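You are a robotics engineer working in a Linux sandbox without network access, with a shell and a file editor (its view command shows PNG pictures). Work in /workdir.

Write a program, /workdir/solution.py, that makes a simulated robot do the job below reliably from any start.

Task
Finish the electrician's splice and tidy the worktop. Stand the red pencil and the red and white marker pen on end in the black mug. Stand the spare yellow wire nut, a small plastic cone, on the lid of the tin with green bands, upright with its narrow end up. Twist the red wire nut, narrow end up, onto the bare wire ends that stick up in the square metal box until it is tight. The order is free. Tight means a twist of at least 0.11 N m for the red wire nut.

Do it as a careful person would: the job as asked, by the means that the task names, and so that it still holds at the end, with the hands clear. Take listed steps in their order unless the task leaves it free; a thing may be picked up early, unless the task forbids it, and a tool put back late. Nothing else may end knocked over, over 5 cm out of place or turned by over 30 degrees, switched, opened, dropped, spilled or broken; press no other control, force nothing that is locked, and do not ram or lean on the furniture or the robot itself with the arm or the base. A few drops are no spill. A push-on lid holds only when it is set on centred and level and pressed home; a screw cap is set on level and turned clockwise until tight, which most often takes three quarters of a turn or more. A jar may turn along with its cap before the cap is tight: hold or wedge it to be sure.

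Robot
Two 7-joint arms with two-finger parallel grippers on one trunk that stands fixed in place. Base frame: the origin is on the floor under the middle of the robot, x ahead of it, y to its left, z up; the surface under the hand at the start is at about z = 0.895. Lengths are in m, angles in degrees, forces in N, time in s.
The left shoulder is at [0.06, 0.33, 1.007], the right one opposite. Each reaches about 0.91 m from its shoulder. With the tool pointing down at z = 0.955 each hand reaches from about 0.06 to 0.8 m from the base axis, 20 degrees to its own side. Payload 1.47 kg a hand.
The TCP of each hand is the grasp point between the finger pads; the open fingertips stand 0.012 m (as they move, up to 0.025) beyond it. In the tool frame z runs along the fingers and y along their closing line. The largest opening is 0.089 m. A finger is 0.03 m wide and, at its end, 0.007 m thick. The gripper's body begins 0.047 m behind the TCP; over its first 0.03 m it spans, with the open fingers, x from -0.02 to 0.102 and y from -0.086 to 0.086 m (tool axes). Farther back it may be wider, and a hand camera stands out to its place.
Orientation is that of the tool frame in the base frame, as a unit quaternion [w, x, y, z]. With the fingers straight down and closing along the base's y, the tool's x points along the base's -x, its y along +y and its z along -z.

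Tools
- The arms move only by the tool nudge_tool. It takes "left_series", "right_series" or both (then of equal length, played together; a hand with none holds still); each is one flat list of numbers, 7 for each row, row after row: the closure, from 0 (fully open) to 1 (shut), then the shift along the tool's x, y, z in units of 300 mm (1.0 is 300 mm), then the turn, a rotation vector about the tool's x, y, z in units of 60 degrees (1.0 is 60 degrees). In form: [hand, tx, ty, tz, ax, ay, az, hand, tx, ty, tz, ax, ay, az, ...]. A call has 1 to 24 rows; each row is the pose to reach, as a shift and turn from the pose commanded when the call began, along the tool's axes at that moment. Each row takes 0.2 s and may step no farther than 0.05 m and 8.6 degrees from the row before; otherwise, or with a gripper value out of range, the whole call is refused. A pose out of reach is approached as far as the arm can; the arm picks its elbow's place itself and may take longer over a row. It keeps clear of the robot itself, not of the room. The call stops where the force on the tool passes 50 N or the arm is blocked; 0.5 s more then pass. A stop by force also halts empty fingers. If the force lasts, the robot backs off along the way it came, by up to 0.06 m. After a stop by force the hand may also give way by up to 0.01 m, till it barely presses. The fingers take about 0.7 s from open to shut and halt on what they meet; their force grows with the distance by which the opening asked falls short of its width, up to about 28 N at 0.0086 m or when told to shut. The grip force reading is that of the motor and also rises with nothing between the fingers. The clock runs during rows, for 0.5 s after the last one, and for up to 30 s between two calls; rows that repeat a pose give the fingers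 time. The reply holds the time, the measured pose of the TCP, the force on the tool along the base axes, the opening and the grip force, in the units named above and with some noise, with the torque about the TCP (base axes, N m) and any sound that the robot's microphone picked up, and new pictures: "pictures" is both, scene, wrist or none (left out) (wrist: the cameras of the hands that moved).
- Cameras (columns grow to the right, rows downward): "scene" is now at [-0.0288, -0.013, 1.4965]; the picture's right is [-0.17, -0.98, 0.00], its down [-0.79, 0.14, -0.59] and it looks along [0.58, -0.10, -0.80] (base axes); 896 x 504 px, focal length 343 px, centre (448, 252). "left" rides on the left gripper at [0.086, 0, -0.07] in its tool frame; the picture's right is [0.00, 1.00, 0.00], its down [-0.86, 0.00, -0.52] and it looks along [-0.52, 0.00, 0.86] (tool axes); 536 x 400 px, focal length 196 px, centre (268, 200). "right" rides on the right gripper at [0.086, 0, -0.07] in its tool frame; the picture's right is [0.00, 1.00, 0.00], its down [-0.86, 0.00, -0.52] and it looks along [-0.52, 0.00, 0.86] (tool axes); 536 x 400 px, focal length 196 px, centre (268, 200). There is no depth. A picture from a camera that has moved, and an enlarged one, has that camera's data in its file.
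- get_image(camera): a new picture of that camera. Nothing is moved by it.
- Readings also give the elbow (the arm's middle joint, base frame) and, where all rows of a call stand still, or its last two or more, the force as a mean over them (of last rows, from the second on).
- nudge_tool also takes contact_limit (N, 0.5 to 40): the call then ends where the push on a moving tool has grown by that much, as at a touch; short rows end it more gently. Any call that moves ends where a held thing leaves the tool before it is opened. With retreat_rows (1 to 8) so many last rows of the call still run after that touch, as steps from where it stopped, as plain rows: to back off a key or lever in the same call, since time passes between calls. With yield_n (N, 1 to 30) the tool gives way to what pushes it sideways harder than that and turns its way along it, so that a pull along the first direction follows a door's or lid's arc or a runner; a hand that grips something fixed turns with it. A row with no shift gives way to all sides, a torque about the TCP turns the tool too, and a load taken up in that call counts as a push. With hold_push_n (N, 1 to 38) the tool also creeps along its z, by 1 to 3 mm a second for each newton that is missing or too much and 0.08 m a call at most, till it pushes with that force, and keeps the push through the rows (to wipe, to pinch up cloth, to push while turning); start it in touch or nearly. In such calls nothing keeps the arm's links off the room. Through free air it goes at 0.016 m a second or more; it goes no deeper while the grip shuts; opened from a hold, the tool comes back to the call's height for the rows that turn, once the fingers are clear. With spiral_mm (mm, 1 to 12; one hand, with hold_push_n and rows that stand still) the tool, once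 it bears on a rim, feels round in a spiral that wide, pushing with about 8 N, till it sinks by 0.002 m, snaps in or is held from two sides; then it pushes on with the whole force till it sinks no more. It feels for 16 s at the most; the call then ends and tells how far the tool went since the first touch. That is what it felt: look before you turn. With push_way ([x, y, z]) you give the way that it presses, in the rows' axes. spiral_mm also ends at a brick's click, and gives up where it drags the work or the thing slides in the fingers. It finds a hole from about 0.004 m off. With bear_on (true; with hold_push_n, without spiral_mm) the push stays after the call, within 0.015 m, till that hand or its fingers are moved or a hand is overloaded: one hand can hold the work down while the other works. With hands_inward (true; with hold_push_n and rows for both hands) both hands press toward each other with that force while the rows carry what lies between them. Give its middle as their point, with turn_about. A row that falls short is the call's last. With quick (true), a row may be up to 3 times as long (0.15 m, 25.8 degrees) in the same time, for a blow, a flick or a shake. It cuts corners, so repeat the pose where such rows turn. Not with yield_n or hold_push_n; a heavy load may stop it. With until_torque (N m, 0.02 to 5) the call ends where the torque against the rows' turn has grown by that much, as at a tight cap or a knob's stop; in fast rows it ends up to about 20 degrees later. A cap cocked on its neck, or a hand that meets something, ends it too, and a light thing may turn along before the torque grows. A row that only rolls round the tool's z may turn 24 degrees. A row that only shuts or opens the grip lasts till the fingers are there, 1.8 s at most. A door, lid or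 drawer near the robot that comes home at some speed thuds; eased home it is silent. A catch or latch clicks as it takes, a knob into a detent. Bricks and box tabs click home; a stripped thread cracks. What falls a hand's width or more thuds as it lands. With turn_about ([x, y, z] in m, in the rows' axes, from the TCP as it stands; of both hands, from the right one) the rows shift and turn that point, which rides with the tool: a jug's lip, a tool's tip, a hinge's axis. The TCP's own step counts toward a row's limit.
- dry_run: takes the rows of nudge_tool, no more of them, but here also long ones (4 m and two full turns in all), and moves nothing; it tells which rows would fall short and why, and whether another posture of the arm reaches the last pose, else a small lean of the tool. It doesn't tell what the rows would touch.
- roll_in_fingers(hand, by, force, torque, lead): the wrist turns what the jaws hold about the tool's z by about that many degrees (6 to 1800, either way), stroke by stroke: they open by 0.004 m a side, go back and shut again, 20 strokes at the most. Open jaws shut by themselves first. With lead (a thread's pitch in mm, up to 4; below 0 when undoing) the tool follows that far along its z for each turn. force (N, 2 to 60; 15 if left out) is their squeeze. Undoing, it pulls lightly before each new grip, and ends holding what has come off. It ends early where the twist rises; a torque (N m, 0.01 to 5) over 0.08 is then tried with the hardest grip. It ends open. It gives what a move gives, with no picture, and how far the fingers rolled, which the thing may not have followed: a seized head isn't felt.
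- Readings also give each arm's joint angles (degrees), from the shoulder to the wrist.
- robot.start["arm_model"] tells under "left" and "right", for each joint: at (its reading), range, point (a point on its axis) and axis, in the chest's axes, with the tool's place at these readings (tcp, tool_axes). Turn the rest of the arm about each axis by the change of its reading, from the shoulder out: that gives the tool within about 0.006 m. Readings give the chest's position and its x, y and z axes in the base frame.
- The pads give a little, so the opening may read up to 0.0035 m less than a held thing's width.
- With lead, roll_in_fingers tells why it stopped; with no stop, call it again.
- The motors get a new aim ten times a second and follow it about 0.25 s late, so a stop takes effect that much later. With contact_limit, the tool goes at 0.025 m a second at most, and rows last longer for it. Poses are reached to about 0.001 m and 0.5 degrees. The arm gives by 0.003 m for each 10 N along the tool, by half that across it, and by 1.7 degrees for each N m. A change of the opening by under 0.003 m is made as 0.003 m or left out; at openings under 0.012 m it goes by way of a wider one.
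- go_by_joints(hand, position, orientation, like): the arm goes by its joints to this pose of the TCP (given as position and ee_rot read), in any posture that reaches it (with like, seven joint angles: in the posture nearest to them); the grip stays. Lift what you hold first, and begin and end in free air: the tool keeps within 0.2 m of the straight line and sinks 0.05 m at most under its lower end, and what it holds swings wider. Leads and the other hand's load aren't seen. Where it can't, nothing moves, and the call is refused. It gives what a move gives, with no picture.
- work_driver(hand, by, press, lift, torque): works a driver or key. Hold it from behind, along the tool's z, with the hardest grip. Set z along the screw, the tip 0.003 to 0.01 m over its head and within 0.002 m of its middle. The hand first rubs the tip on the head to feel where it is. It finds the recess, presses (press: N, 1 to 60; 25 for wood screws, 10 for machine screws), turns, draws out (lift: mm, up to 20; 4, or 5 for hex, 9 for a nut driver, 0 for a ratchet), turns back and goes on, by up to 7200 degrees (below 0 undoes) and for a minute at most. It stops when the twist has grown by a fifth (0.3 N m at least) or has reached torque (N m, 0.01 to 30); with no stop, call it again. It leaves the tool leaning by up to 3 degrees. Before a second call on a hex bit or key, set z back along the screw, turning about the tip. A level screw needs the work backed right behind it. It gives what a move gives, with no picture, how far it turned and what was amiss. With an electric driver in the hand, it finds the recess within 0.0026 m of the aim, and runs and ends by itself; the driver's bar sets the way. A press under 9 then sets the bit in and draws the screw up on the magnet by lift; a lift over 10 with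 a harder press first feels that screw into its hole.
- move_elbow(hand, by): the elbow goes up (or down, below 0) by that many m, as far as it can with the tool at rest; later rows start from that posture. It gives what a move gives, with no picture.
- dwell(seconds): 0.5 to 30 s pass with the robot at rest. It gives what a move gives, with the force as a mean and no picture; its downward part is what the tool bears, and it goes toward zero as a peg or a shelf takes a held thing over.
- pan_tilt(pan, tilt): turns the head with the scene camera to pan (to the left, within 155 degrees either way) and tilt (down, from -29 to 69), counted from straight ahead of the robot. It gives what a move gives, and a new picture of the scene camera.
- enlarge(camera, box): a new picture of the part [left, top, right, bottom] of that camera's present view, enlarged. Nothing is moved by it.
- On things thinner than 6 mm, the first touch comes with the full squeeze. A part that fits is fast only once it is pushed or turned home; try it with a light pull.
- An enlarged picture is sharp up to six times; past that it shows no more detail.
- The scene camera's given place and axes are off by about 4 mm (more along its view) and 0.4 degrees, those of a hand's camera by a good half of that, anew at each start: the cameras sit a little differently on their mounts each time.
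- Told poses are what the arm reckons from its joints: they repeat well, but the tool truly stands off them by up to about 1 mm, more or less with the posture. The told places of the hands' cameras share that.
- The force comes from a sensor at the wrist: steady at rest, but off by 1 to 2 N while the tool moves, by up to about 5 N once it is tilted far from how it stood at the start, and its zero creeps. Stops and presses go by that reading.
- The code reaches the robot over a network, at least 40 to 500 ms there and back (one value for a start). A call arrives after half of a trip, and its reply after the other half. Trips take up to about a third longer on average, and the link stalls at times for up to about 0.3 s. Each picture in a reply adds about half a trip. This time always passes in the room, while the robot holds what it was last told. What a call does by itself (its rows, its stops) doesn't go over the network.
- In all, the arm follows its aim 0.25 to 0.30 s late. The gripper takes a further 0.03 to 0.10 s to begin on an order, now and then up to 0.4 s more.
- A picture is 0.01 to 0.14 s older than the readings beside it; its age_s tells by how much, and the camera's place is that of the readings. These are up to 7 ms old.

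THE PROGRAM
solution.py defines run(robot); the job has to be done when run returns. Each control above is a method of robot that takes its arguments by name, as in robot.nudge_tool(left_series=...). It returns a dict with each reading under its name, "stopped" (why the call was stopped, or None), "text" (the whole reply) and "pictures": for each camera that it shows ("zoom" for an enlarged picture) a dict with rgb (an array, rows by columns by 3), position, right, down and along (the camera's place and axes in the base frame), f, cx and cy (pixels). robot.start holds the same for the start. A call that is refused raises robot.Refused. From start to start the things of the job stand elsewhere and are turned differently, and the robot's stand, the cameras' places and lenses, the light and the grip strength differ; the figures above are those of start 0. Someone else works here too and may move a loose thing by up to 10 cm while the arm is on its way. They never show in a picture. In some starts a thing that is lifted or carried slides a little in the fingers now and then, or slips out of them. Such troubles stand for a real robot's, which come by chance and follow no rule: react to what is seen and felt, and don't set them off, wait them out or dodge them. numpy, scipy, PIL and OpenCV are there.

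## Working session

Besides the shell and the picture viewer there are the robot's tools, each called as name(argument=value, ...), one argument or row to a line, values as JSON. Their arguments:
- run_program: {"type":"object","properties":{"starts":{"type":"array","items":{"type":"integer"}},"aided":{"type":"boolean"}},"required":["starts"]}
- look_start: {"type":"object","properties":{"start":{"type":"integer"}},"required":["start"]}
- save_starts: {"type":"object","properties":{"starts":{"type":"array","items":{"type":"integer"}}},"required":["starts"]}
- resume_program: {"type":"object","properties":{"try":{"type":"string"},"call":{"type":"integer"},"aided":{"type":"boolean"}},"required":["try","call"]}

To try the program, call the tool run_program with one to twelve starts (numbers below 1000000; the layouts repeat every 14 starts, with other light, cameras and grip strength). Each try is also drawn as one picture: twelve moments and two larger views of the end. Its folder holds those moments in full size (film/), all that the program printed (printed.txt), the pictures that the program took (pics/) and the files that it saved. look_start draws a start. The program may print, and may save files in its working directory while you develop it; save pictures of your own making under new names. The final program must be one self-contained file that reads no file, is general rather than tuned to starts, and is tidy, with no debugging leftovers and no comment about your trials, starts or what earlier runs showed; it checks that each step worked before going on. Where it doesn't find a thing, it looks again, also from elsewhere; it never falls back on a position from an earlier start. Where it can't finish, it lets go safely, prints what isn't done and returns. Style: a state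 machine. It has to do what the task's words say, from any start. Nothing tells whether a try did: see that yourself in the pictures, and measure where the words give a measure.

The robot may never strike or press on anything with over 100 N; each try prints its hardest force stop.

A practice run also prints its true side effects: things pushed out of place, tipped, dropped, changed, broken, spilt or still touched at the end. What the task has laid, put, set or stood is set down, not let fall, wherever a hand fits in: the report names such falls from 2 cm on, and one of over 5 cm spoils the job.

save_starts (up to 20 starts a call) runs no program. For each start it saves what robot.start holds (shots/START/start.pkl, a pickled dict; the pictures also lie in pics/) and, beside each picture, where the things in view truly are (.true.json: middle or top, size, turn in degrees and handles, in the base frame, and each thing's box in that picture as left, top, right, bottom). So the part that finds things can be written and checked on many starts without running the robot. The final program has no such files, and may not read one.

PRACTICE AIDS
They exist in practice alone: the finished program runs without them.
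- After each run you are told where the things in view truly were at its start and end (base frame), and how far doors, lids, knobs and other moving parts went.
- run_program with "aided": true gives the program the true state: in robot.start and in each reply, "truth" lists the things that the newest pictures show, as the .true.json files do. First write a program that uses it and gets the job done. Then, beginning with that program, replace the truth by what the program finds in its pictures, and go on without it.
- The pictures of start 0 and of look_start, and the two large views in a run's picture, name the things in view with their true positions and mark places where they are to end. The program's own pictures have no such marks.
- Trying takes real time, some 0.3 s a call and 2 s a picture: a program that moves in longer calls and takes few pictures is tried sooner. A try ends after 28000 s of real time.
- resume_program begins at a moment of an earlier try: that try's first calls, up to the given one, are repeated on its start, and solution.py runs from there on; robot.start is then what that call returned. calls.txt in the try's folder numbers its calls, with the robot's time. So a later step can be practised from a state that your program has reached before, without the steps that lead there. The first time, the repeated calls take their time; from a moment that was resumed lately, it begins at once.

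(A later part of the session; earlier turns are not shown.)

```bash
cd /workdir; cat dev/p2_vision.py
```

```text
# ------------------------------------------------------------------- vision

RING = heading(np.arange(0, 360, 15.0))
NUT_RINGS = [(-NUT_HEIGHT / 2, NUT_BASE), (-0.008, NUT_BASE), (NUT_HEIGHT / 2, NUT_TOP)]
PAINT = {  # for each part of a thing: its shade, if it has one, and its rings as place along the thing and radius
    "red nut": [("red", NUT_RINGS)],
    "yellow nut": [("yellow", NUT_RINGS)],
    "wire": [("copper", [(-WIRE_BARE / 2, WIRE_RADIUS), (WIRE_BARE / 2, WIRE_RADIUS)])],
    "marker": [("red", [(-0.0675, 0.008), (-0.06, 0.008)]), ("pale", [(-0.06, 0.0083), (0.019, 0.0083)]),
               ("red", [(0.021, 0.009), (0.0675, 0.009)])],
    "pencil": [("red", [(-0.0675, 0.0036), (0.0675, 0.0036)])],
    "tin": [(shade, [(low, TIN_RADIUS), (high, TIN_RADIUS)]) for shade, low, high in (
        ("green", 0.012, 0.0215), ("label", 0.0215, 0.0835), ("green", 0.0835, 0.106), (None, 0.106, TIN_HEIGHT))],
    "mug": [("dark", [(0.002, 0.037), (MUG_HEIGHT - 0.002, MUG_RADIUS)]), ("pale", [(MUG_HEIGHT - 0.001, MUG_RADIUS)]),
            ("plain", [(0.07, MUG_BORE)]), ("dark", [(0.03, 0.032)])],
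}
HANDLE = [(0.04, 0.082), (0.062, 0.08), (0.072, 0.055), (0.06, 0.028), (0.04, 0.02)]  # out from the mug's axis, and up
SURROUND = {  # the shade that must not go on beyond the outline, and how far out that is checked
    "red nut": ("red", 0.004), "yellow nut": ("yellow", 0.004), "wire": ("copper", 0.0015),
    "marker": ("red", 0.005), "pencil": ("red", 0.004),
    "tin": ("green", 0.01), "mug": ("dim", 0.01), "box": ("dim", 0.01),
}
POSSIBLE, LIKELY, SURE, CERTAIN = 0.3, 0.45, 0.55, 0.72  # scores of a fit


def ramp(values, zero, one):
    return np.clip((values - zero) / (one - zero), 0, 1)


def shades_of(rgb):
    """For each shade, how much each pixel has it, judged against the colour of the bench's wood."""
    r, g, b = np.log(cv2.GaussianBlur(rgb.astype(np.float32), (0, 0), 0.8) + 6).transpose(2, 0, 1)
    colour = np.stack([r - g, g - b, (r + g + b) / 3], -1)
    sample = colour[::3, ::3].reshape(-1, 3)
    wood = sample[((sample > [0.05, 0.15, 3.9]) & (sample < [0.5, 0.55, 9.0])).all(1)]
    wood = np.median(wood, 0) if len(wood) > 0.1 * len(sample) else np.array([0.21, 0.29, 4.8])
    redder, yellower, lighter = (colour - wood.astype(np.float32)).transpose(2, 0, 1)
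    grey = ramp(redder + yellower, -0.12, -0.3) * ramp(redder, -0.55, -0.4)
    dark = ramp(lighter, -0.6, -1.0) * ramp(abs(redder + 0.1) + abs(yellower + 0.1), 0.7, 0.45)
    shades = {
        "red": ramp(redder, 0.25, 0.5) * ramp(yellower, 0.6, 0.3),
        "yellow": ramp(yellower, 0.33, 0.55) * ramp(redder, 0.6, 0.4),
        "green": ramp(redder, -0.35, -0.6) * ramp(yellower, -0.2, -0.05),
        "copper": ramp(r - g, 0.25, 0.42) * ramp(r - b, 0.4, 0.65) * ramp(g - b, 0.0, 0.1),
        "pale": grey * ramp(lighter, -0.9, -0.5),
        "dark": dark,
        "plain": np.maximum(grey, dark),
    }
    shades["dim"] = shades["plain"] * (1 - 0.65 * ramp(lighter, -0.25, 0.1))
    shades["label"] = np.maximum(shades["pale"], 0.6 * (1 - shades["green"]))
    shades["marked"] = np.maximum.reduce([shades[s] for s in ("red", "yellow", "green", "plain")])
    return shades


def painted_parts(thing):
    """The convex parts of a thing: a shade and corner points for each."""
    axis = UP if thing.name in VESSELS else thing.axis
    out = thing.axis if thing.name in VESSELS else unit(np.cross(axis, UP if abs(axis[2]) < 0.9 else [1.0, 0, 0]))
    frame = np.array([out, np.cross(axis, out), axis])
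    if thing.name == "box":
        square = np.vstack([corner * 0.9 + RING * 0.1 for corner in grid([-1, 1], [-1, 1], [0])]) * BOX_HALF
        foot, waist, rim = (square + UP * BOX_HEIGHT * share for share in (0.0, 0.5, 1.0))
        parts = [(None, np.vstack([foot, waist])), ("pale", np.vstack([waist, rim])), ("dim", rim * [0.94, 0.94, 1])]
    else:
        parts = [(shade, np.vstack([RING * radius + UP * place for place, radius in rings]))
                 for shade, rings in PAINT[thing.name]]
    if thing.name == "mug":
        bends = [np.array([x, 0, z]) + grid(*[[-0.004, 0.004]] * 3) for x, z in HANDLE]
        parts = [("dark", np.vstack(pair)) for pair in zip(bends, bends[1:])] + parts
    return [(shade, thing.centre + points @ frame) for shade, points in parts]


def outline(thing):
    return np.vstack([points for _, points in painted_parts(thing)])


def body_of(vessel):
    """Corner points of a vessel without its handle."""
    return np.vstack([points for _, points in painted_parts(vessel)[-4:]])


class Picture:
    """A picture with the pinhole camera that took it, and a mask of the pixels that are not blocked."""

    def __init__(self, rgb, position, axes, focal, centre):
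        self.rgb, self.position, self.axes, self.focal, self.centre = rgb, position, axes, focal, centre
        self.size = np.array(rgb.shape[1::-1])
        self.maps, self.masks = {}, [np.ones(rgb.shape[:2], np.float32)]

    @classmethod
    def of(cls, data, offset=0.0):
        return cls(np.asarray(data["rgb"]), np.array(data["position"], float) + offset,
                   unit(np.array([data["right"], data["down"], data["along"]], float)),
                   float(data["f"]), np.array([data["cx"], data["cy"]], float))

    def project(self, points):
        local = (np.asarray(points) - self.position) @ self.axes.T
        return self.centre + self.focal * local[..., :2] / np.maximum(local[..., 2:], 1e-3)

    def hit(self, pixels, z):
        """Where the rays of pixels meet a level plane."""
        rays = (np.asarray(pixels, float) - self.centre) / self.focal @ self.axes[:2] + self.axes[2]
        return self.position + rays * ((z - self.position[2]) / np.minimum(rays[..., 2:], -1e-6))

    def scale(self, point):
        """Pixels for each metre at a point."""
        return self.focal / max(float((point - self.position) @ self.axes[2]), 1e-3)

    def shows(self, points):
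        pixels = self.project(points)
        return ((pixels >= 0) & (pixels < self.size)).all(-1)

    def behind(self, screens, windows=()):
        """The same picture without what lies behind some convex screens, save for their windows."""
        mask = np.ones_like(self.masks[0])
        for value, shapes in enumerate((screens, windows)):
            for points in shapes:
                if ((points - self.position) @ self.axes[2]).min() > 0.01:
                    cv2.fillConvexPoly(mask, cv2.convexHull(self.project(points).astype(np.int32)), value)
        return self.masked(mask)

    def masked(self, mask):
        picture = copy.copy(self)
        picture.masks = [mask * self.masks[0]]
        return picture

    def shade(self, name, halvings=0):
        """The map of a shade, at the picture's size halved so many times."""
        if not self.maps:
            self.maps.update({shade: [values] for shade, values in shades_of(self.rgb).items()})
        return halved(self.maps[name], halvings)

    def shade_at(self, name, points):
        """The shade at which points of the room are seen; zero where they are not."""
        x, y = np.moveaxis(np.clip(self.project(points), 0, self.size - 1).astype(int), -1, 0)
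        return self.shade(name)[y, x] * self.masks[0][y, x] * self.shows(points)

    def match(self, thing, grain):
        """From 0 to 1: how well the picture shows every shade of the thing, seen with pixels of about grain."""
        scale = self.scale(thing.centre)
        halvings = int(np.clip(np.log2(grain * scale), 0, 5))
        mask, parts = halved(self.masks, halvings), painted_parts(thing)
        if thing.name not in VESSELS:
            parts.sort(key=lambda part: -np.linalg.norm(part[1].mean(0) - self.position))
        polygons = [self.project(points) / 2 ** halvings - 0.5 for _, points in parts]
        beyond, width = SURROUND[thing.name]
        width, corners = max(2, round(width * scale / 2 ** halvings)), np.vstack(polygons)
        low, high = np.floor(corners.min(0) - width).astype(int), np.ceil(corners.max(0) + width + 1).astype(int)
        first, last = np.maximum(low, 0), np.minimum(high, mask.shape[::-1])
        if (last <= first).any() or (high - low).max() > 1500:
            return 0.0
        shades, labels = list(dict.fromkeys(shade for shade, _ in parts)), np.zeros((high - low)[::-1], np.uint8)
        for (shade, _), polygon in zip(parts, polygons):
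            hull = cv2.convexHull(np.round((polygon - low) * 16).astype(np.int32))
            cv2.fillConvexPoly(labels, hull, shades.index(shade) + 1, shift=4)
        rim = (cv2.dilate(labels, np.ones((2 * width + 1,) * 2, np.uint8)) > 0) & (labels == 0)
        (x0, y0), (x1, y1), (u0, v0), (u1, v1) = first, last, first - low, last - low

        def measure(shade, region):
            """The region's area in view, and the share of it that has the shade."""
            region = region[v0:v1, u0:u1]
            weights = mask[y0:y1, x0:x1][region]
            area = float(weights.sum())
            return area, float(self.shade(shade, halvings)[y0:y1, x0:x1][region] @ weights) / (area + 0.5)

        areas, shares = np.array([measure(shade, labels == label) for label, shade in enumerate(shades, 1) if shade]).T
        weights = np.sqrt(areas) + 0.1 * np.sqrt(areas.sum()) + 1e-9
        inside = np.exp(np.average(np.log(0.02 + 0.98 * shares), weights=weights))
        in_view = np.interp(measure(beyond, labels > 0)[0] / max(np.count_nonzero(labels), 1), [0, 0.25, 0.6], [0, 0.8, 1])
        return float(inside * in_view * (1 - measure(beyond, rim)[1]))


def halved(pyramid, halvings):
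    while len(pyramid) <= halvings:
        pyramid.append(cv2.resize(pyramid[-1], None, fx=0.5, fy=0.5, interpolation=cv2.INTER_AREA))
    return pyramid[halvings]


def fit(picture, thing, freedoms, step, finest):
    """Moves a thing to where it best matches a picture; each freedom shifts its two ends."""
    while True:
        grain = min(step, thing.radius / 2)
        thing, improved = replace(thing, score=picture.match(thing, grain)), True
        while improved:
            improved = False
            for freedom, sign in itertools.product(freedoms(thing), (1, -1)):
                trial = thing.with_ends(*(thing.ends + sign * step * np.array(freedom)))
                trial.score = picture.match(trial, grain)
                if trial.score > thing.score + 1e-5:
                    thing, improved = trial, True
        if step <= finest:
            return thing
        step /= 2


def sliding(thing):
    """The freedoms of a thing that rests on something level."""
    along = heading(bearing(thing.axis))
    across = np.cross(UP, along)
    turning = [] if thing.upright or thing.name == "tin" else [(across, -across)]
    return [(along, along), (across, across), (along + across,) * 2, (along - across,) * 2, *turning]


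def best_fits(picture, guesses, freedoms=sliding, count=3):
    """Fits the most promising of the guesses that lie apart; the best fit comes first."""
    if not guesses:
        return []
    radius, chosen = guesses[0].radius, []
    for guess in sorted(guesses, key=lambda g: -picture.match(g, min(radius / 2, 0.005))):
        gaps = [guess.centre - other.centre if guess.name in VESSELS else guess.ends - other.ends for other in chosen]
        if all(abs(gap).max() > guess.length / 2 for gap in gaps):
            chosen.append(guess)
            if len(chosen) == count:
                break
    step, finest = min(guesses[0].length / 8, 0.008), min(radius / 30 if guesses[0].upright else radius / 8, 0.001)
    return sorted((fit(picture, g, freedoms, step, finest) for g in chosen), key=lambda t: -t.score)


def blobs(picture, shade, z, least, most):
    """Patches of a shade as points on a level plane, if their area in square metres is within bounds."""
    patches = (picture.shade(shade) * picture.masks[0] > 0.5).astype(np.uint8)
    count, labels, stats, middles = cv2.connectedComponentsWithStats(patches)
    for label in range(1, count):
        x, y, w, h, area = stats[label]
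        if least < area / picture.scale(picture.hit(middles[label], z)) ** 2 < most and area > 3:
            rows, columns = np.nonzero(labels[y:y + h, x:x + w] == label)
            yield picture.hit(np.stack([columns + x + 0.5, rows + y + 0.5], 1), z)


def front_edge(picture):
    """How far ahead of the robot the bench's top begins."""
    xs = np.arange(WORKTOP[0, 0], 0.55, 0.005)
    marked = picture.shade_at("marked", grid(xs, np.linspace(-0.3, 0.3, 61), [TABLE])).reshape(len(xs), -1)
    return float(xs[np.argmax(np.cumsum(marked.mean(1) - 0.6))])


def guesses_for(picture, name, area, floor):
    """Rough placings of a thing on a level floor, wherever in an area the picture has its colour."""
    if name in VESSELS:
        spots = grid(np.arange(*WORKTOP[:, 0], 0.015), np.arange(*WORKTOP[:, 1], 0.015), [floor])
        radius, top = SIZES[name][1], Thing(name, np.zeros(3)).top
        spots = spots[area.holds(spots, radius / 2)]
        if name == "tin":
            promise = picture.shade_at("green", spots[:, None] + RING * radius + top * 0.8).mean(1)
        else:
            inner = np.vstack([RING[::3] * radius * 0.6 + top * share for share in (0.2, 0.5, 0.8)])
            promise = (picture.shade_at("plain", spots[:, None] + inner).mean(1)
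                       - 0.6 * picture.shade_at("plain", spots[:, None] + RING * radius * 1.7 + top * 0.4).mean(1))
        spots = spots[[i for i in np.argsort(-promise)[:400] if promise[i] > 0.1]]
        return [Thing(name, spot, heading(yaw)) for spot in spots for yaw in ((0.0, 30.0, 60.0) if name == "box" else (0.0,))]
    guesses = []
    if name in NUTS:
        for points in blobs(picture, SURROUND[name][0], floor + 0.01, 4e-5, 9e-4):
            middle = points.mean(0)
            guesses.append(Thing(name, at_height(middle, floor + NUT_HEIGHT / 2)))
            guesses += [Thing(name, at_height(middle, floor + 0.0062), unit(heading(yaw) - 0.13 * UP))
                        for yaw in np.arange(0, 360, 30.0)]
    else:
        for points in blobs(picture, "red", floor + SIZES[name][1], 1e-4, 2.5e-3):
            middle = points.mean(0)
            line = np.linalg.eigh(np.cov(points.T))[1][:, 2]
            guesses += [Thing(name, middle + axis * (((points - middle) @ axis).max() - 0.0675), axis)
                        for axis in (line, -line)]
    return [g for g in guesses if area.holds(g.centre)]


def hidden(eye, points, things):
    """The share of the points that the things hide from an eye."""
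    points = np.atleast_2d(points)
    rays = points + unit(eye - points) * np.arange(0.0, 0.2, 0.004)[:, None, None]
    return float(np.mean(np.any([(t.distance(rays) < 0).any(0) for t in things] + [[False] * len(points)], 0)))


def find(picture, name, area, others=(), floor=TABLE):
    """Fits of a thing that stands or lies on a level floor and is no part of the others, best first."""
    vessels = [t for t in others if t.name in VESSELS and t.name != name]
    solids = vessels + [t for t in others if t.name in PENS and name in NUTS]
    picture = picture.behind([body_of(t) for t in vessels])
    if name == "mug":
        picture = picture.masked(1 - picture.shade("red"))

    def free(thing):
        if name in VESSELS:
            return all(apart(t.centre, thing.centre) > 0.9 * (t.radius + thing.radius) for t in vessels)
        return all(t.distance(np.linspace(*thing.ends, 9)).min() > -0.002 for t in solids)

    found = best_fits(picture, guesses_for(picture, name, area, floor), count=6 if area.within > 0.05 else 3)
    found = [t for t in found if t.score > POSSIBLE and area.holds(t.centre) and free(t)]
    if name == "mug":
        found = [best_fits(picture, [replace(m, axis=way) for way in RING], count=1)[0] for m in found]
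    for thing in found:
        if name == "box":
            tips = (points.mean(0) for shade in ("copper", "red") for points in blobs(picture, shade, thing.top[2], 0, 8e-4))
            thing.score *= 1.0 if any(apart(tip, thing.top) < 0.016 for tip in tips) else 0.6
        if name in NUTS and floor == TABLE:
            thing.score *= 1 - 0.25 * picture.shade_at("marked", thing.centre + np.vstack([RING * 0.019, RING * 0.024])).mean()
        if name in NUTS and not thing.upright:
            thing.score *= 0.87
    return sorted(found, key=lambda t: -t.score)


def find_upright(picture, name, foot, within):
    """The best fit of a wire end or nut that stands at the height of a point and near it, or None."""
    z, area = foot[2] + SIZES[name][0] / 2, 2 * SIZES[name][0] * SIZES[name][1]
    guesses = [Thing(name, points.mean(0)) for points in blobs(picture, SURROUND[name][0], z, area / 8, area * 4)]
    found = best_fits(picture, [g for g in guesses if apart(g.centre, foot) < within])
    return found[0] if found and found[0].score > POSSIBLE else None


def find_in_mug(picture, name, mug):
    """The best fit of a pen that stands in the mug, or None."""
    length, radius = SIZES[name]
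    floor, room = mug.centre + UP * (MUG_FLOOR + radius / 2), MUG_BORE - radius
    guesses = []
    for low, high in itertools.product(np.vstack([RING[::2] * room, np.zeros(3)]), np.vstack([RING * room, np.zeros(3)])):
        axis = unit(mug.top + high - floor - low)
        guesses += [Thing(name, floor + low + axis * length / 2, axis * sign) for sign in (1, -1)]

    def leaning(pen):
        return [freedom for way in RING[:12:6] for freedom in ((way, 0 * way), (0 * way, way), (way, way))]

    picture = picture.behind([body_of(mug)], [mug.top + RING * MUG_BORE])
    best = best_fits(picture, guesses, leaning, count=2)[0]
    return best if best.score > POSSIBLE and mug_holds(mug, best) else None


def mug_holds(mug, pen):
    return pen.upright and apart(pen.centre, mug.centre) < MUG_RADIUS


class Cameras:
    """Takes whole, enlarged and pieced pictures with the head and hand cameras."""

    HEAD_PAN, HEAD_TILT = 0.0, 46.0
    MOST_ZOOM, TILE_ZOOM = 6, 3

    def __init__(self, link, arms):
        self.link, self.arms = link, arms
        self.views = {name: Picture.of(data) for name, data in link.readings["pictures"].items()}
        self.mounts = {side: (self.views[side].axes @ arm.pose.axes, arm.pose.to_tool(self.views[side].position))
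                       for side, arm in arms.items()}
        self.head_errors = {}  # for things seen both ways, from the head's place for it to a hand's
        self.hand_errors = {side: np.zeros(3) for side in arms}  # by how much a camera misplaces things, in the tool frame

    @property
    def head_offset(self):
        """The shift that brings what the head camera tells into line with what the hands' cameras tell."""
        return np.median(list(self.head_errors.values()), 0) if self.head_errors else np.zeros(3)

    def view(self, camera):
        """The camera as it stands now, with old pixels."""
        old = self.views[camera]
        if camera not in self.arms:
            return old
        pose, (axes, position) = self.arms[camera].pose, self.mounts[camera]
        return Picture(old.rgb, pose.to_base(position), axes @ pose.axes.T, old.focal, old.centre)

    def picture(self, camera, data):
        if camera in self.arms:
            return Picture.of(data, -self.arms[camera].pose.axes @ self.hand_errors[camera])
        return Picture.of(data, self.head_offset)

    def past_hand(self, camera, picture):
        """A picture without the part that the hand itself fills."""
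        if camera not in self.arms:
            return picture
        arm = self.arms[camera]
        return picture.behind([arm.pose.to_base(points) for points in hand_screens(round(arm.width, 3))])

    def aim_head(self):
        reply = self.link.call("pan_tilt", pan=self.HEAD_PAN, tilt=self.HEAD_TILT)
        self.views["scene"] = Picture.of(reply["pictures"]["scene"])

    def whole(self, camera):
        return self.picture(camera, self.link.call("get_image", camera=camera)["pictures"][camera])

    def enlarged(self, camera, corner, size):
        box = [int(v) for v in (*corner, *(corner + size))]
        return self.picture(camera, self.link.call("enlarge", camera=camera, box=box)["pictures"]["zoom"])

    def close_up(self, camera, points, margin):
        """An enlarged picture that shows the points and a margin around them."""
        view, points = self.view(camera), np.atleast_2d(points)
        pixels, border = view.project(points), margin * view.scale(points.mean(0))
        low, high = pixels.min(0) - border, pixels.max(0) + border
        share = max(((high - low) / view.size).max(), 1 / self.MOST_ZOOM)
        if share > 0.85:
            return self.whole(camera)
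        size = np.round(view.size * share)
        return self.enlarged(camera, np.round(np.clip((low + high - size) / 2, 0, view.size - size)), size)

    def pieced(self, camera, points):
        """One sharp picture of the part of the view that holds the points, pieced from enlarged ones."""
        view, zoom = self.view(camera), self.TILE_ZOOM
        pixels, size = view.project(points), view.size // zoom
        low = np.clip(pixels.min(0), 0, view.size - size).astype(int)
        high = np.clip(pixels.max(0), low + size, view.size).astype(int)
        canvas = np.zeros((*((high - low) * zoom)[::-1], 3), np.uint8)
        counts = np.ceil((high - low) / size).astype(int)
        for corner in grid(*(np.linspace(a, b, n) for a, b, n in zip(low, high - size, counts))).astype(int):
            tile = self.enlarged(camera, corner, size)
            (x, y), (w, h) = (corner - low) * zoom, size * zoom
            canvas[y:y + h, x:x + w] = cv2.resize(tile.rgb, (int(w), int(h)), interpolation=cv2.INTER_AREA)
        return Picture(canvas, tile.position, tile.axes, view.focal * zoom, (view.centre - low) * zoom)
```

```bash
cd /workdir; cat dev/p1_geometry.py; cat dev/p5_dev.py; cat dev/ed.py dev/lg.sh dev/sm.py
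```

```text
"""Twists the red wire nut onto the splice, stands the yellow one on the tin, and the two pens in the mug.

Things are found by fitting their painted shapes to the pictures: roughly with the head camera, then
closely with a hand's camera. The job itself is the state machine Job, at the end of the file.
Lengths are in metres, angles in degrees, forces in newtons.
"""

import contextlib
import copy
import functools
import itertools
from dataclasses import dataclass, field, replace

import cv2
import numpy as np
from scipy.spatial.distance import cdist
from scipy.spatial.transform import Rotation

TABLE = 0.895
WORKTOP = np.array([[0.27, -0.66], [0.83, 0.66]])  # the part of the bench that is searched
NUT_HEIGHT, NUT_BASE, NUT_TOP = 0.026, 0.0074, 0.0042
MUG_HEIGHT, MUG_RADIUS, MUG_BORE, MUG_FLOOR = 0.095, 0.039, 0.034, 0.007
TIN_HEIGHT, TIN_RADIUS = 0.120, 0.054
BOX_HEIGHT, BOX_HALF = 0.040, 0.050
WIRE_HEIGHT, WIRE_BARE, WIRE_RADIUS = 0.072, 0.010, 0.0015
SIZES = {  # length along the axis, and radius
    "red nut": (NUT_HEIGHT, NUT_BASE), "yellow nut": (NUT_HEIGHT, NUT_BASE),
    "marker": (0.135, 0.009), "pencil": (0.172, 0.0038), "wire": (WIRE_BARE, WIRE_RADIUS),
    "tin": (2 * TIN_RADIUS, TIN_RADIUS), "mug": (2 * MUG_RADIUS, MUG_RADIUS), "box": (2 * BOX_HALF, BOX_HALF),
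}
NUTS, PENS, VESSELS = ("red nut", "yellow nut"), ("marker", "pencil"), ("tin", "mug", "box")
FULL_OPENING, FINGER_HALF = 0.089, 0.015
UP = np.array([0.0, 0.0, 1.0])


class Trouble(Exception):
    """A step did not work out."""


# ----------------------------------------------------------------- geometry

def unit(v):
    return v / np.linalg.norm(v, axis=-1, keepdims=True)


def wrap(angle):
    return (angle + 180.0) % 360.0 - 180.0


def heading(angle):
    """Level unit vectors for angles counted from the base's x axis."""
    a = np.radians(angle)
    return np.stack([np.cos(a), np.sin(a), np.zeros_like(a)], -1)


def bearing(v):
    return np.degrees(np.arctan2(v[..., 1], v[..., 0]))


def level(v):
    return np.asarray(v) * [1.0, 1.0, 0.0]


def apart(a, b):
    """The distance between points as seen from above."""
    return np.linalg.norm(level(a - b), axis=-1)


def at_height(point, z):
    return level(point) + UP * z


def turn(axis, radians):
    return Rotation.from_rotvec(np.multiply.outer(radians, axis)).as_matrix()


def grid(*axes):
    return np.array(list(itertools.product(*axes)), float)


@dataclass
class Area:
    """The part of the worktop that lies behind its front edge and within some distance of a point."""
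    front: float = WORKTOP[0, 0]
    middle: np.ndarray = field(default_factory=UP.copy)
    within: float = np.inf

    def around(self, middle, within):
        return Area(self.front, middle, within)

    def holds(self, points, inset=-0.01):
        x, y = points[..., 0], points[..., 1]
        return ((x > self.front + inset) & (x < WORKTOP[1, 0]) & (y > WORKTOP[0, 1]) & (y < WORKTOP[1, 1])
                & (apart(points, self.middle) < self.within))


@dataclass
class Pose:
    """The place of the TCP and the tool's axes, as columns."""
    position: np.ndarray
    axes: np.ndarray

    @classmethod
    def facing(cls, yaw, tilt=0.0):
        """The pose at the origin with the camera on the side of yaw and the fingers swung toward it by tilt."""
        side, t = heading(yaw), np.radians(tilt)
        x, z = side * np.cos(t) + UP * np.sin(t), side * np.sin(t) - UP * np.cos(t)
        return cls(np.zeros(3), np.stack([x, np.cross(z, x), z], 1))

    @property
    def yaw(self):
        return float(bearing(self.axes[:, 1])) + 90.0

    @property
    def tilt(self):
        return float(np.degrees(np.arctan2(self.axes[2, 0], -self.axes[2, 2])))

    def shifted(self, shift):
        return Pose(self.position + shift, self.axes)

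    def with_point(self, in_tool, in_base):
        """The pose, shifted so that a point of the tool lies on a point of the room."""
        return self.shifted(in_base - self.to_base(in_tool))

    def to_base(self, points):
        return self.position + np.asarray(points) @ self.axes.T

    def to_tool(self, points):
        return (np.asarray(points) - self.position) @ self.axes

    def spin_to(self, other):
        return Rotation.from_matrix(self.axes.T @ other.axes).as_rotvec(degrees=True)


@dataclass
class Thing:
    """A thing in the base frame, and how well it fitted its last picture.

    A pen's or nut's axis runs along it, toward the nut's narrow end. A vessel's centre lies on
    the table, and its axis is level: toward the mug's handle, or along a wall of the box.
    """
    name: str
    centre: np.ndarray
    axis: np.ndarray = field(default_factory=UP.copy)
    score: float = 0.0

    @property
    def length(self):
        return SIZES[self.name][0]

    @property
    def radius(self):
        return SIZES[self.name][1]

    @property
    def ends(self):
        return self.centre + np.outer([-0.5, 0.5], self.axis) * self.length

    @property
    def upright(self):
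        return abs(self.axis[2]) > 0.7

    @property
    def bottom(self):
        """The height of a pen's or nut's lowest point."""
        return self.ends[:, 2].min() - (0.0 if self.upright else self.radius * (1.0 if self.name in PENS else 0.6))

    @property
    def top(self):
        """The middle of a vessel's top."""
        return self.centre + UP * {"tin": TIN_HEIGHT, "mug": MUG_HEIGHT, "box": WIRE_HEIGHT}[self.name]

    def shifted(self, shift):
        return replace(self, centre=self.centre + shift)

    def with_ends(self, first, second):
        axis = unit(second - first)
        return replace(self, centre=(first + second) / 2, axis=axis)

    def distance(self, points):
        """How far points are from the thing's surface; below zero inside."""
        d = points - self.centre
        along = d @ self.axis
        if self.name not in VESSELS:
            nearest = np.clip(along, -self.length / 2, self.length / 2)[..., None] * self.axis
            return np.linalg.norm(d - nearest, axis=-1) - self.radius
        radial, across, z = np.hypot(d[..., 0], d[..., 1]), d @ np.cross(UP, self.axis), d[..., 2]

        def solid(aside, above):
            return np.minimum(np.maximum(aside, above), 0) + np.hypot(np.maximum(aside, 0), np.maximum(above, 0))

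        if self.name == "tin":
            return solid(radial - TIN_RADIUS, z - TIN_HEIGHT)
        if self.name == "mug":
            wall = solid(np.maximum(radial - MUG_RADIUS, MUG_BORE - radial), z - MUG_HEIGHT)
            handle = solid(np.maximum(abs(along - 0.057) - 0.021, abs(across) - 0.009), z - MUG_HEIGHT + 0.005)
            return np.minimum(wall, handle)
        walls = solid(abs(np.maximum(abs(along), abs(across)) - BOX_HALF + 0.002) - 0.002, z - BOX_HEIGHT)
        return np.minimum(walls, solid(radial - 0.005, z - WIRE_HEIGHT))


def finger_reach(opening):
    """How far the fingertips stand beyond the TCP."""
    return float(np.interp(opening, [0, 0.018, 0.027, 0.044, 0.062, FULL_OPENING],
                           [0.0244, 0.0252, 0.0251, 0.0237, 0.0206, 0.012]))


@functools.lru_cache
def hand_points(opening):
    """Points on the hand in the tool frame: those of the finger ends, and those of the rest."""
    tip, half, xs = finger_reach(opening), opening / 2, [-FINGER_HALF, 0, FINGER_HALF]

    def both(y):
        return [-y, y]

    fingers = np.vstack([grid(xs, both(half) + both(half + 0.007), [tip, tip - 0.009]),
                         grid(xs, both(half + 0.013), [tip - 0.018, tip - 0.03])])
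    rest = [grid(xs, both(half + 0.02), [tip - 0.038, tip - 0.05]),
            grid(xs, both(0.04 + 0.4 * opening), [-0.036]),
            grid([-0.02, 0.02], both(0.058 + 0.32 * opening), [-0.047, -0.062, -0.077]),
            grid([-0.022, 0, 0.022], np.linspace(-0.05, 0.05, 7), [-0.047]),
            grid([0.07, 0.086, 0.102], [-0.017, 0, 0.017], [-0.049, -0.07, -0.095]),
            grid([0.05, 0.07], [0], [-0.08, -0.11, -0.14])]
    for z, x in ((-0.065, 0.028), (-0.085, 0.033), (-0.11, 0.038), (-0.14, 0.04)):
        rest += [grid(both(x), np.linspace(-0.045, 0.045, 5), [z]), grid([0], both(0.055), [z])]
    for z in (-0.17, -0.2, -0.23, -0.26):
        rest.append(heading(np.arange(0, 360, 45.0)) * 0.047 + UP * z)
    return fingers, np.vstack(rest)


def hand_screens(opening):
    """The two fingers and the palm as convex sets of points in the tool frame."""
    points = np.vstack(hand_points(opening))
    x, y, z = points.T
    palm = points[(z < -0.04) & (z > -0.08) & (x < 0.04)]
    roots = grid([-FINGER_HALF, FINGER_HALF], [0.012, 0.06], [-0.047])
    finger = np.vstack([points[(z > -0.04) & (y > 0)], roots])
    return finger, finger * [1, -1, 1], palm


class Kinematics:
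    """Forward and closed-form inverse kinematics of one arm, from the robot's own model."""

    def __init__(self, model, chest):
        self.at, self.limits = np.array(model["at"]), np.array(model["range"])
        self.points, self.axes = np.array(model["point"]) + chest, unit(np.array(model["axis"]))
        self.tcp, self.tool = np.array(model["tcp"]) + chest, np.array(model["tool_axes"]).T
        tcp, tool, points, axes = self.forward(np.zeros(7))
        self.shoulder, self.tool_zero, self.sense = points[1], np.round(tool), np.round(axes.sum(1))
        self.upper, self.fore, self.hand = np.diff([points[1], points[3], points[4], tcp], axis=0) * [1, 0, 1]

    def forward(self, joints):
        """TCP, tool axes, and a point and the axis of each joint."""
        turns = Rotation.from_rotvec(self.axes * np.radians(joints - self.at)[:, None]).as_matrix()
        rot, shift, points, axes = np.eye(3), np.zeros(3), [], []
        for point, axis, step in zip(self.points, self.axes, turns):
            points.append(rot @ point + shift)
            axes.append(rot @ axis)
            shift, rot = shift + rot @ (point - step @ point), rot @ step
        return rot @ self.tcp + shift, rot @ self.tool, np.array(points), np.array(axes)

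    def shape(self, joints):
        """The tool's pose, and points along the middle of the upper arm, forearm and wrist."""
        tcp, tool, p, _ = self.forward(joints)
        links = np.linspace(p[1], p[2], 6)[2:], np.linspace(p[3], p[4], 8), np.linspace(p[4], p[6], 3)
        return Pose(tcp, tool), np.vstack(links)

    def solutions(self, pose):
        """All postures for a pose, over a sweep of the last joint."""
        y_axis = [0, 1.0, 0]
        q7 = np.radians(np.arange(-168.0, 169.0, 3.0))
        wrist = pose.axes @ self.tool_zero.T @ turn(UP, -q7)
        span = pose.position - wrist @ self.hand - self.shoulder
        upper, fore = np.linalg.norm(self.upper), np.linalg.norm(self.fore)
        bend = ((span ** 2).sum(1) - upper ** 2 - fore ** 2) / (2 * upper * fore)
        q4 = (np.arccos(np.clip(bend, -1, 1)) + np.arctan2(self.upper[0], self.upper[2])
              - np.arctan2(self.fore[0], self.fore[2]))
        elbow = turn(y_axis, q4)
        own_span, own_fore, span = unit(self.upper + elbow @ self.fore), elbow[:, :, 2], unit(span)
        a, b = (wrist[:, :, 0] * span).sum(1), (wrist[:, :, 2] * span).sum(1)
        cone = (own_span * own_fore).sum(1) / np.hypot(a, b)
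        keep = (abs(bend) < 0.9999) & (abs(cone) < 1)
        q7, wrist, span, q4, elbow, own_span, own_fore, a, b, cone = (
            v[keep] for v in (q7, wrist, span, q4, elbow, own_span, own_fore, a, b, cone))

        def frame(u, v):
            normal = unit(np.cross(u, v))
            return np.stack([u, normal, np.cross(u, normal)], 2)

        found = []
        for side in (1, -1):
            t = np.arctan2(a, b) + side * np.arccos(cone)
            forearm = wrist[:, :, 0] * np.sin(t)[:, None] + wrist[:, :, 2] * np.cos(t)[:, None]
            arm = frame(span, forearm) @ frame(own_span, own_fore).transpose(0, 2, 1)
            rest = (arm @ elbow).transpose(0, 2, 1) @ wrist
            q5, q6 = np.arctan2(-rest[:, 0, 1], rest[:, 1, 1]), np.arctan2(-rest[:, 2, 0], rest[:, 2, 2])
            for flip in (1, -1):
                q1 = np.arctan2(flip * arm[:, 1, 2], flip * arm[:, 0, 2])
                q2 = flip * np.arccos(np.clip(arm[:, 2, 2], -1, 1))
                q3 = np.arctan2(flip * arm[:, 2, 1], -flip * arm[:, 2, 0])
                found.append(np.stack([q1, q2, q3, q4, q5, q6, q7], 1))
        joints = np.degrees(np.vstack(found)) * self.sense
        return joints[((joints > self.limits[:, 0] + 4) & (joints < self.limits[:, 1] - 4)).all(1)]

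    def posture(self, pose, near=None):
        """The easiest elbow-up posture for a pose and its strain; None and infinity if out of reach."""
        q = self.solutions(pose)
        q = q[(abs(q[:, 2]) < 60) & (abs(q[:, 4]) < 125) & (q[:, 5] > 12) & (q[:, 3] > 33) & (q[:, 3] < 150)]
        if not len(q):
            return None, np.inf
        strain = ((q[:, 2] / 45) ** 2 + (q[:, 4] / 100) ** 4 + (q[:, 6] / 160) ** 6
                  + np.maximum(0, (58 - q[:, 3]) / 15) ** 2 + np.maximum(0, (35 - q[:, 5]) / 20) ** 2
                  + np.maximum(0, (q[:, 5] - 125) / 20) ** 2)
        if near is not None:
            strain += (((q - near) / 60) ** 2).sum(1)
        return q[np.argmin(strain)], float(strain.min())

    def outward(self, point):
        """The bearing of a point from the shoulder: the tool's yaw there in the middle of the last joint's range."""
        return float(bearing(point - self.shoulder))


# ---- development wrapper: logs, records, guards
import pickle, time, traceback, builtins
NAMES={'pencil':'pencil','marker pen':'marker','yellow wire nut':'yellow nut','red wire nut':'red nut','enamel tin':'tin','junction box':'box','mug2':'mug'}
class Budget(Exception): pass
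class Rec:
    def __init__(s,robot):
        s.r=robot; s.start=robot.start; s.Refused=robot.Refused; s.n=0; s.truth={}; s.pics=[]; s.tag=''; s.src='start'; s.last=robot.start; s.job=None; s.lines=[]; s.inhand=None; s.note(robot.start,'start')
    def log(s,*a):
        s.lines.append(f"[{s.n} t{s.last.get('t')}] "+' '.join(str(x) for x in a))
    def note(s,rep,name):
        if 't' in rep: s.last=dict(s.last,**rep)
        J=s.job
        for t in rep.get('truth',[]) or []:
            if t['name'] in NAMES:
                n=NAMES[t['name']]; old=s.truth.get(n); c=np.array(t.get('centre',t.get('top')))
                held=J and J.arm.load and J.arm.load.name==n
                if old and not held and np.linalg.norm(c-np.array(old.get('centre',old.get('top'))))>0.004: s.log('  TRUTH moved',n,old.get('centre',old.get('top')),'->',c,t['yaw'],t.get('tilt'),'since',old['at'])
                s.truth[n]=dict(t,at=s.n)
                if held and (rep.get('pictures') or {}):
                    side=J.arm.side; P=Pose(np.array(s.last[side+'_position']),Rotation.from_quat(np.roll(s.last[side+'_ee_rot'],-1)).as_matrix())
                    ax=heading(t['yaw'])*np.cos(np.radians(t['tilt']))+UP*np.sin(np.radians(t['tilt']))
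                    s.log('  TRUTH in hand',n,((P.to_tool(c)-J.arm.load.held.centre)*1000).round(1),'tilt',t['tilt'],'thought',round(np.degrees(np.arcsin(np.clip(J.arm.load.carried(P).axis[2],-1,1)))),'w',s.last[side+'_width'])
        for c,p in (rep.get('pictures') or {}).items():
            d={k:v for k,v in p.items() if k!='rgb'}; d['png']=cv2.imencode('.png',np.asarray(p['rgb'])[...,::-1])[1].tobytes()
            s.pics.append(dict(cam=c,src=getattr(s,'src',c),n=s.n,tag=s.tag,data=d,truth=dict(s.truth),things=J and {k:(t.centre,t.axis) for k,t in J.things.items()},read={k:v for k,v in s.last.items() if k.startswith(('left_','right_'))}))
        if rep.get('stopped'): s.log('  stopped',name,str(rep['stopped'])[:85])
        for k in rep:
            if 'sound' in k or 'heard' in k: s.log('  SOUND',rep[k])
    def __getattr__(s,name):
        f=getattr(s.r,name)
        def g(**kw):
            if s.n>900: raise Budget()
            s.src=kw.get('camera','scene')
            try: rep=f(**kw)
            except s.Refused as ex: s.log('  REFUSED',name,ex,np.round(kw.get('like',0)),np.round(kw.get('position',0),3)); raise
            s.n+=1; s.note(rep,name); return rep
        return g
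def run(robot):
    np.set_printoptions(precision=4,suppress=True,linewidth=200)
    rec=Rec(robot); job=Job(rec); rec.job=job
    def err(t):
        T=rec.truth.get('box' if t.name=='wire' else t.name)
        return '' if not T else f"err {((t.centre-np.array(T.get('centre',T.get('top'))))[:2]*1000).round(1)}"
    def fmt(v):
        if isinstance(v,Thing): return f"<{v.name} {v.centre.round(3)} ax {v.axis.round(2)} s{v.score:.2f} {err(v)}>"
        if isinstance(v,Pose): return f"<pose {v.position.round(3)} yaw {v.yaw:.0f} tilt {v.tilt:.0f}>"
        if isinstance(v,(tuple,list)): return '('+', '.join(fmt(x) for x in v)+')'
        return f'{v:.4f}' if isinstance(v,float) else str(v)
    def wrapm(name,state):
        f=getattr(job,name)
        def g(*a,**k):
            if state: rec.tag=name+' '+job.piece; rec.log('STATE',name,job.piece,job.arm.side,'q',job.arm.joints.round().astype(int))
            else: old=rec.tag; rec.tag=old+'/'+name
            try: r=f(*a,**k)
            except Trouble as e:
                if state: rec.log('TROUBLE',e)
                raise
            finally:
                if not state: rec.tag=old
            if name=='survey': rec.log('  things',*[fmt(t) for t in job.things.values()])
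            if name=='choose_grasp': r_=(job.arm.side,job.grasp.pose,float(job.grasp.cost),job.detour); rec.log('  grasp',fmt(r_))
            elif not state: rec.log('  ',name,fmt(r))
            return r
        setattr(job,name,g)
    for n in 'survey locate approach grip carry seat regrip twist set_on_tin put_in_mug set_down check recover finish give_up report'.split(): wrapm(n,True)
    for n in 'look_down look_at_place see_again sight_twice confirm_place choose_grasp draw_tight'.split(): wrapm(n,False)
    for arm in job.arms.values():
        def feel(*a,_f=arm.feel,_arm=arm,**k):
            r=_f(*a,**k); rec.log('   feel',r,'foot',_arm.load and _arm.pose.to_base(_arm.load.foot),fmt(_arm.pose)); return r
        arm.feel=feel
        def rows(r,_f=arm.rows,_arm=arm,**k):
            out=_f(r,**k)
            if 'hold_push_n' in k: rec.log('   push',fmt(_arm.pose),'z',_arm.pose.position[2],'tz',_arm.read('torque')[2])
            return out
        arm.rows=rows
    global best_fits
    _bf=best_fits
    def best_fits(*a,**k):
        r=_bf(*a,**k)
        if r and (any(w in rec.tag for w in('see_again',)) or r[0].name in PENS and r[0].centre[2]>TABLE+0.03): rec.log('      fit',fmt(r[0]))
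        return r
    global find
    _f=find
    def find(*a,**k):
        r=_f(*a,**k)
        if any(w in rec.tag for w in('confirm','finish')): rec.log('      find',rec.src,fmt(r[:2]))
        return r
    try: job.run()
    except Budget: print('BUDGET'); rec.log('BUDGET')
    except Exception: print(traceback.format_exc()[-700:]); rec.log(traceback.format_exc())
    finally:
        open('log.txt','w').write('\n'.join(rec.lines)+'\n'); pickle.dump(rec.pics,open('rec.pkl','wb'))
class Ed:
    def __init__(s,f): s.f=f; s.s=open(f).read()
    def rep(s,a,b):
        assert s.s.count(a)>=1,a
        s.s=s.s.replace(a,b)
    def between(s,a,b,new):
        i=s.s.index(a); j=s.s.index(b,i); s.s=s.s[:i]+new+s.s[j:]
    def save(s): open(s.f,'w').write(s.s)
#!/bin/bash
# lg.sh run from to [exclude-regex]
awk -v a=$2 -v b=$3 '{n=substr($1,2)+0; if(n>=a&&n<=b) print}' /workdir/runs/$1/log.txt | grep -v "${4:-push <\|sight_load\|see_again\|changed by as much\|  things}" | sed 's/ t[0-9.]*\]/]/; s/  */ /g; s/the commanded pose.*//' | cut -c1-${W:-170}
import sys,re,glob,numpy as np
for d in sorted(glob.glob(f'/workdir/runs/{sys.argv[1]}_start*'),key=lambda d:int(d.split('start')[1])):
    L=open(d+'/log.txt').read().split('\n'); ev=[]; prev=None
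    for l in L:
        n=l.split(' ')[0][1:]
        if 'TROUBLE' in l: ev.append(n+':'+re.sub(r'the (left|right) \w+ was stopped: stopped[^:]*: ','',l.split('TROUBLE ')[1])[:42])
        if 'REFUSED' in l or 'SOUND' in l or 'BUDGET' in l or 'Traceback' in l: ev.append(n+':'+l.split(']',1)[1].strip()[:110])
        if 'STATE set_down' in l or 'STATE regrip' in l: ev.append(n+':'+l.split('STATE ')[1].split(' q')[0])
        if 'look_down None' in l: ev.append(n+':miss')
        m=re.search(r'TRUTH moved (.*?) \[(.*?)\] -> \[(.*?)\]',l)
        if m:
            a,b=(np.array(x.replace(',',' ').split(),float) for x in m.groups()[1:])
            if not(a[2]>0.96 and m[1] in('marker','pencil')): ev.append(f"{n}:MOVED {m[1]} {np.linalg.norm(a-b)*1000:.0f}")
        if 'STATE grip' in l: prev=None
        m=re.search(r'TRUTH in hand (.*?) \[(.*?)\]',l)
        if m:
            v=np.array(m[2].split(),float)
            if prev is not None and np.linalg.norm(v-prev)>2.5: ev.append(f"{n}:SLID {m[1]} {(v-prev).round()}")
            prev=v
    print(d.split('/')[-1],L[-2].split(']')[0],'; '.join(ev)[:int(sys.argv[2]) if len(sys.argv)>2 else 600])
```

```bash
cd /workdir; python3 dev/sm.py 014; grep -n "STATE grip yellow" runs/014_start38/log.txt runs/014_start40/log.txt; ls runs/014_start38
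```

```text
014_start21 [203 t281.0 
014_start23 [201 t353.4 
014_start32 [267 t365.8 143:MOVED marker 73; 146:the fingers did not shut on it; 176:REFUSED go_by_joints it found no way there; nothing moved [ 10.  28.  -5.  53. -38. 101.   2.] [0.643 0.428 1.; 208:REFUSED go_by_joints it found no way there; nothing moved [  -4.   20.   -5.   66.  -30.   61. -132.] [0.719 0; 212:the left hand fell short of its place; 229:REFUSED go_by_joints it found no way there; nothing moved [   9.   35.  -11.   39.  -48.   93. -108.] [0.685 0; 233:the left hand fell short of its place; 244:set_down pencil left
014_start33 [202 t308.0 
014_start34 [230 t408.9 92:MOVED yellow nut 52; 93:the yellow nut is no longer where it was
014_start35 [203 t274.5 
014_start36 [205 t328.6 
014_start37 [200 t290.7 
014_start38 [568 t712.2 107:SOUND thud; 107:the held thing left the tool; the commande; 108:MOVED yellow nut 701; 108:SOUND thud; 138:miss; 147:miss; 158:miss; 163:miss; 166:miss; 176:miss; 185:miss; 189:miss; 193:miss; 197:miss; 201:miss; 208:miss; 215:miss; 219:miss; 225:miss; 225:the yellow nut is nowhere to be seen; 258:miss; 267:miss; 278:miss; 283:miss; 286:miss; 295:miss; 304:miss; 308:miss; 313:miss; 317:miss; 321:miss; 328:miss; 335:miss; 339:miss; 346:miss; 346:the yellow nut is nowhere to be seen; 379:miss; 389:miss; 401:miss; 407:miss; 411:miss; 420:miss; 429:miss; 433:miss; 437:miss; 445:miss; 449:miss; 
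014_start39 [224 t315.2 128:MOVED marker 52; 129:the marker is no longer where it was
014_start40 [548 t638.6 104:SOUND thud; 104:the held thing left the tool; the commande; 105:MOVED yellow nut 747; 105:SOUND thud; 135:miss; 144:miss; 151:miss; 158:miss; 161:miss; 170:miss; 183:miss; 191:miss; 195:miss; 198:miss; 205:miss; 209:miss; 215:miss; 221:miss; 227:miss; 227:the yellow nut is nowhere to be seen; 254:miss; 263:miss; 271:miss; 277:miss; 280:miss; 290:miss; 302:miss; 308:miss; 312:miss; 315:miss; 322:miss; 327:miss; 333:miss; 339:miss; 345:miss; 345:the yellow nut is nowhere to be seen; 372:miss; 381:miss; 390:miss; 397:miss; 400:miss; 410:miss; 425:miss; 431:miss; 435:miss; 439:miss; 446:miss; 
014_start41 [206 t290.0 
runs/014_start38/log.txt:46:[97 t161.9] STATE grip yellow nut right q [-11 -21   2 139  18  57 101]
runs/014_start40/log.txt:46:[93 t154.4] STATE grip yellow nut right q [ 9 15  6 96 -1 85  0]
calls.txt
film
film.png
log.txt
pics
printed.txt
rec.pkl
solution.py
```

```bash
cd /workdir; W=200 dev/lg.sh 014_start38 85 110; echo; W=200 dev/lg.sh 014_start40 80 106; sed -n 95,110p runs/014_start38/calls.txt | cut -c1-250; cat runs/014_start38/printed.txt | head -20
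```

```text
[85] look_down <tin [ 0.551 -0.307 0.895] ax [1. 0. 0.] s0.94 err [-2. -2.]>
[85] look_at_place None
[88] look_down <yellow nut [ 0.448 -0.339 0.908] ax [0. 0. 1.] s0.85 err [-1.6 -1. ]>
[91] grasp (right, <pose [ 0.446 -0.343 0.927] yaw 240 tilt -15>, 0.4685, False)
[91] STATE approach yellow nut right q [-51 -18 -4 93 -1 105 -65]
[95] fit <yellow nut [ 0.447 -0.341 0.908] ax [0. 0. 1.] s0.85 err [-2.6 -3. ]>
[97] STATE grip yellow nut right q [-11 -21 2 139 18 57 101]
[101] STATE carry yellow nut right q [-11 -21 2 139 17 58 102]
[105] TRUTH in hand yellow nut [-3.3 0.1 1. ] tilt 65 thought 25 w 0.0156
[106] TRUTH in hand yellow nut [-3.3 0.1 1. ] tilt 65 thought 25 w 0.0156
[106] look_down <tin [ 0.555 -0.302 0.895] ax [1. 0. 0.] s0.75 err [2. 3.]>
[106] look_at_place None
[106] STATE set_on_tin yellow nut right q [ -39 -24 -7 136 49 77 -108]
[107] stopped go_by_joints stopped (right hand): the held thing left the tool; 
[107] SOUND thud
[107] TROUBLE the right arm was stopped: stopped (right hand): the held thing left the tool; 
[107] STATE recover yellow nut right q [-20 -2 -1 102 25 92 -53]
[108] TRUTH moved yellow nut [0.193, -0.247, 0.637] -> [-0.124 -0.286 0.013] 19.0 0 since 107
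[108] SOUND thud
[109] STATE survey yellow nut right q [-20 -2 -1 99 25 95 -52]

[81] look_down <tin [ 0.56 -0.36 0.895] ax [1. 0. 0.] s0.87 err [ 1. -1.]>
[81] look_at_place None
[84] look_down <yellow nut [ 0.523 -0.213 0.908] ax [0. 0. 1.] s0.77 err [1. 1.7]>
[87] grasp (right, <pose [ 0.528 -0.212 0.927] yaw 15 tilt -15>, 0.3680, False)
[87] STATE approach yellow nut right q [-52 -18 -4 92 -1 105 -65]
[92] fit <yellow nut [ 0.523 -0.213 0.908] ax [0. 0. 1.] s0.79 err [1. 1.7]>
[93] STATE grip yellow nut right q [ 9 15 6 96 -1 85 0]
[99] STATE carry yellow nut right q [ 9 15 6 96 -1 84 0]
[102] TRUTH in hand yellow nut [-1.3 0.2 0.7] tilt 65 thought 25 w 0.0155
[103] TRUTH in hand yellow nut [-1.3 0.2 0.7] tilt 65 thought 25 w 0.0155
[103] look_down <tin [ 0.562 -0.359 0.895] ax [1. 0. 0.] s0.91 err [3. 0.]>
[103] look_at_place None
[103] STATE set_on_tin yellow nut right q [ 38 -23 6 135 -49 76 107]
[104] stopped go_by_joints stopped (right hand): the held thing left the tool; 
[104] SOUND thud
[104] TROUBLE the right arm was stopped: stopped (right hand): the held thing left the tool; 
[104] STATE recover yellow nut right q [ 22 -8 2 110 -28 85 65]
[105] TRUTH moved yellow nut [0.338, -0.247, 0.736] -> [ 0.033 -0.161 0.059] 39.0 115 since 104
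[105] SOUND thud
[106] STATE survey yellow nut right q [ 22 -8 3 107 -28 88 64]
95 160.6 s enlarge
96 161.9 s nudge_tool
97 162.2 s get_image
98 165.3 s nudge_tool
99 166.6 s nudge_tool
100 168.0 s nudge_tool
101 169.6 s nudge_tool
102 172.7 s go_by_joints
103 175.7 s go_by_joints
104 177.0 s go_by_joints
105 177.2 s get_image
106 177.7 s enlarge
107 180.2 s go_by_joints
108 181.6 s nudge_tool
109 182.9 s nudge_tool
110 184.6 s go_by_joints
yellow nut: the right arm was stopped: stopped (right hand): the held thing left the tool; the commanded pose is now the measured one
yellow nut: the yellow nut is nowhere to be seen
yellow nut: the yellow nut is nowhere to be seen
yellow nut: the yellow nut is nowhere to be seen
Not done: the yellow wire nut does not stand on the tin.
```

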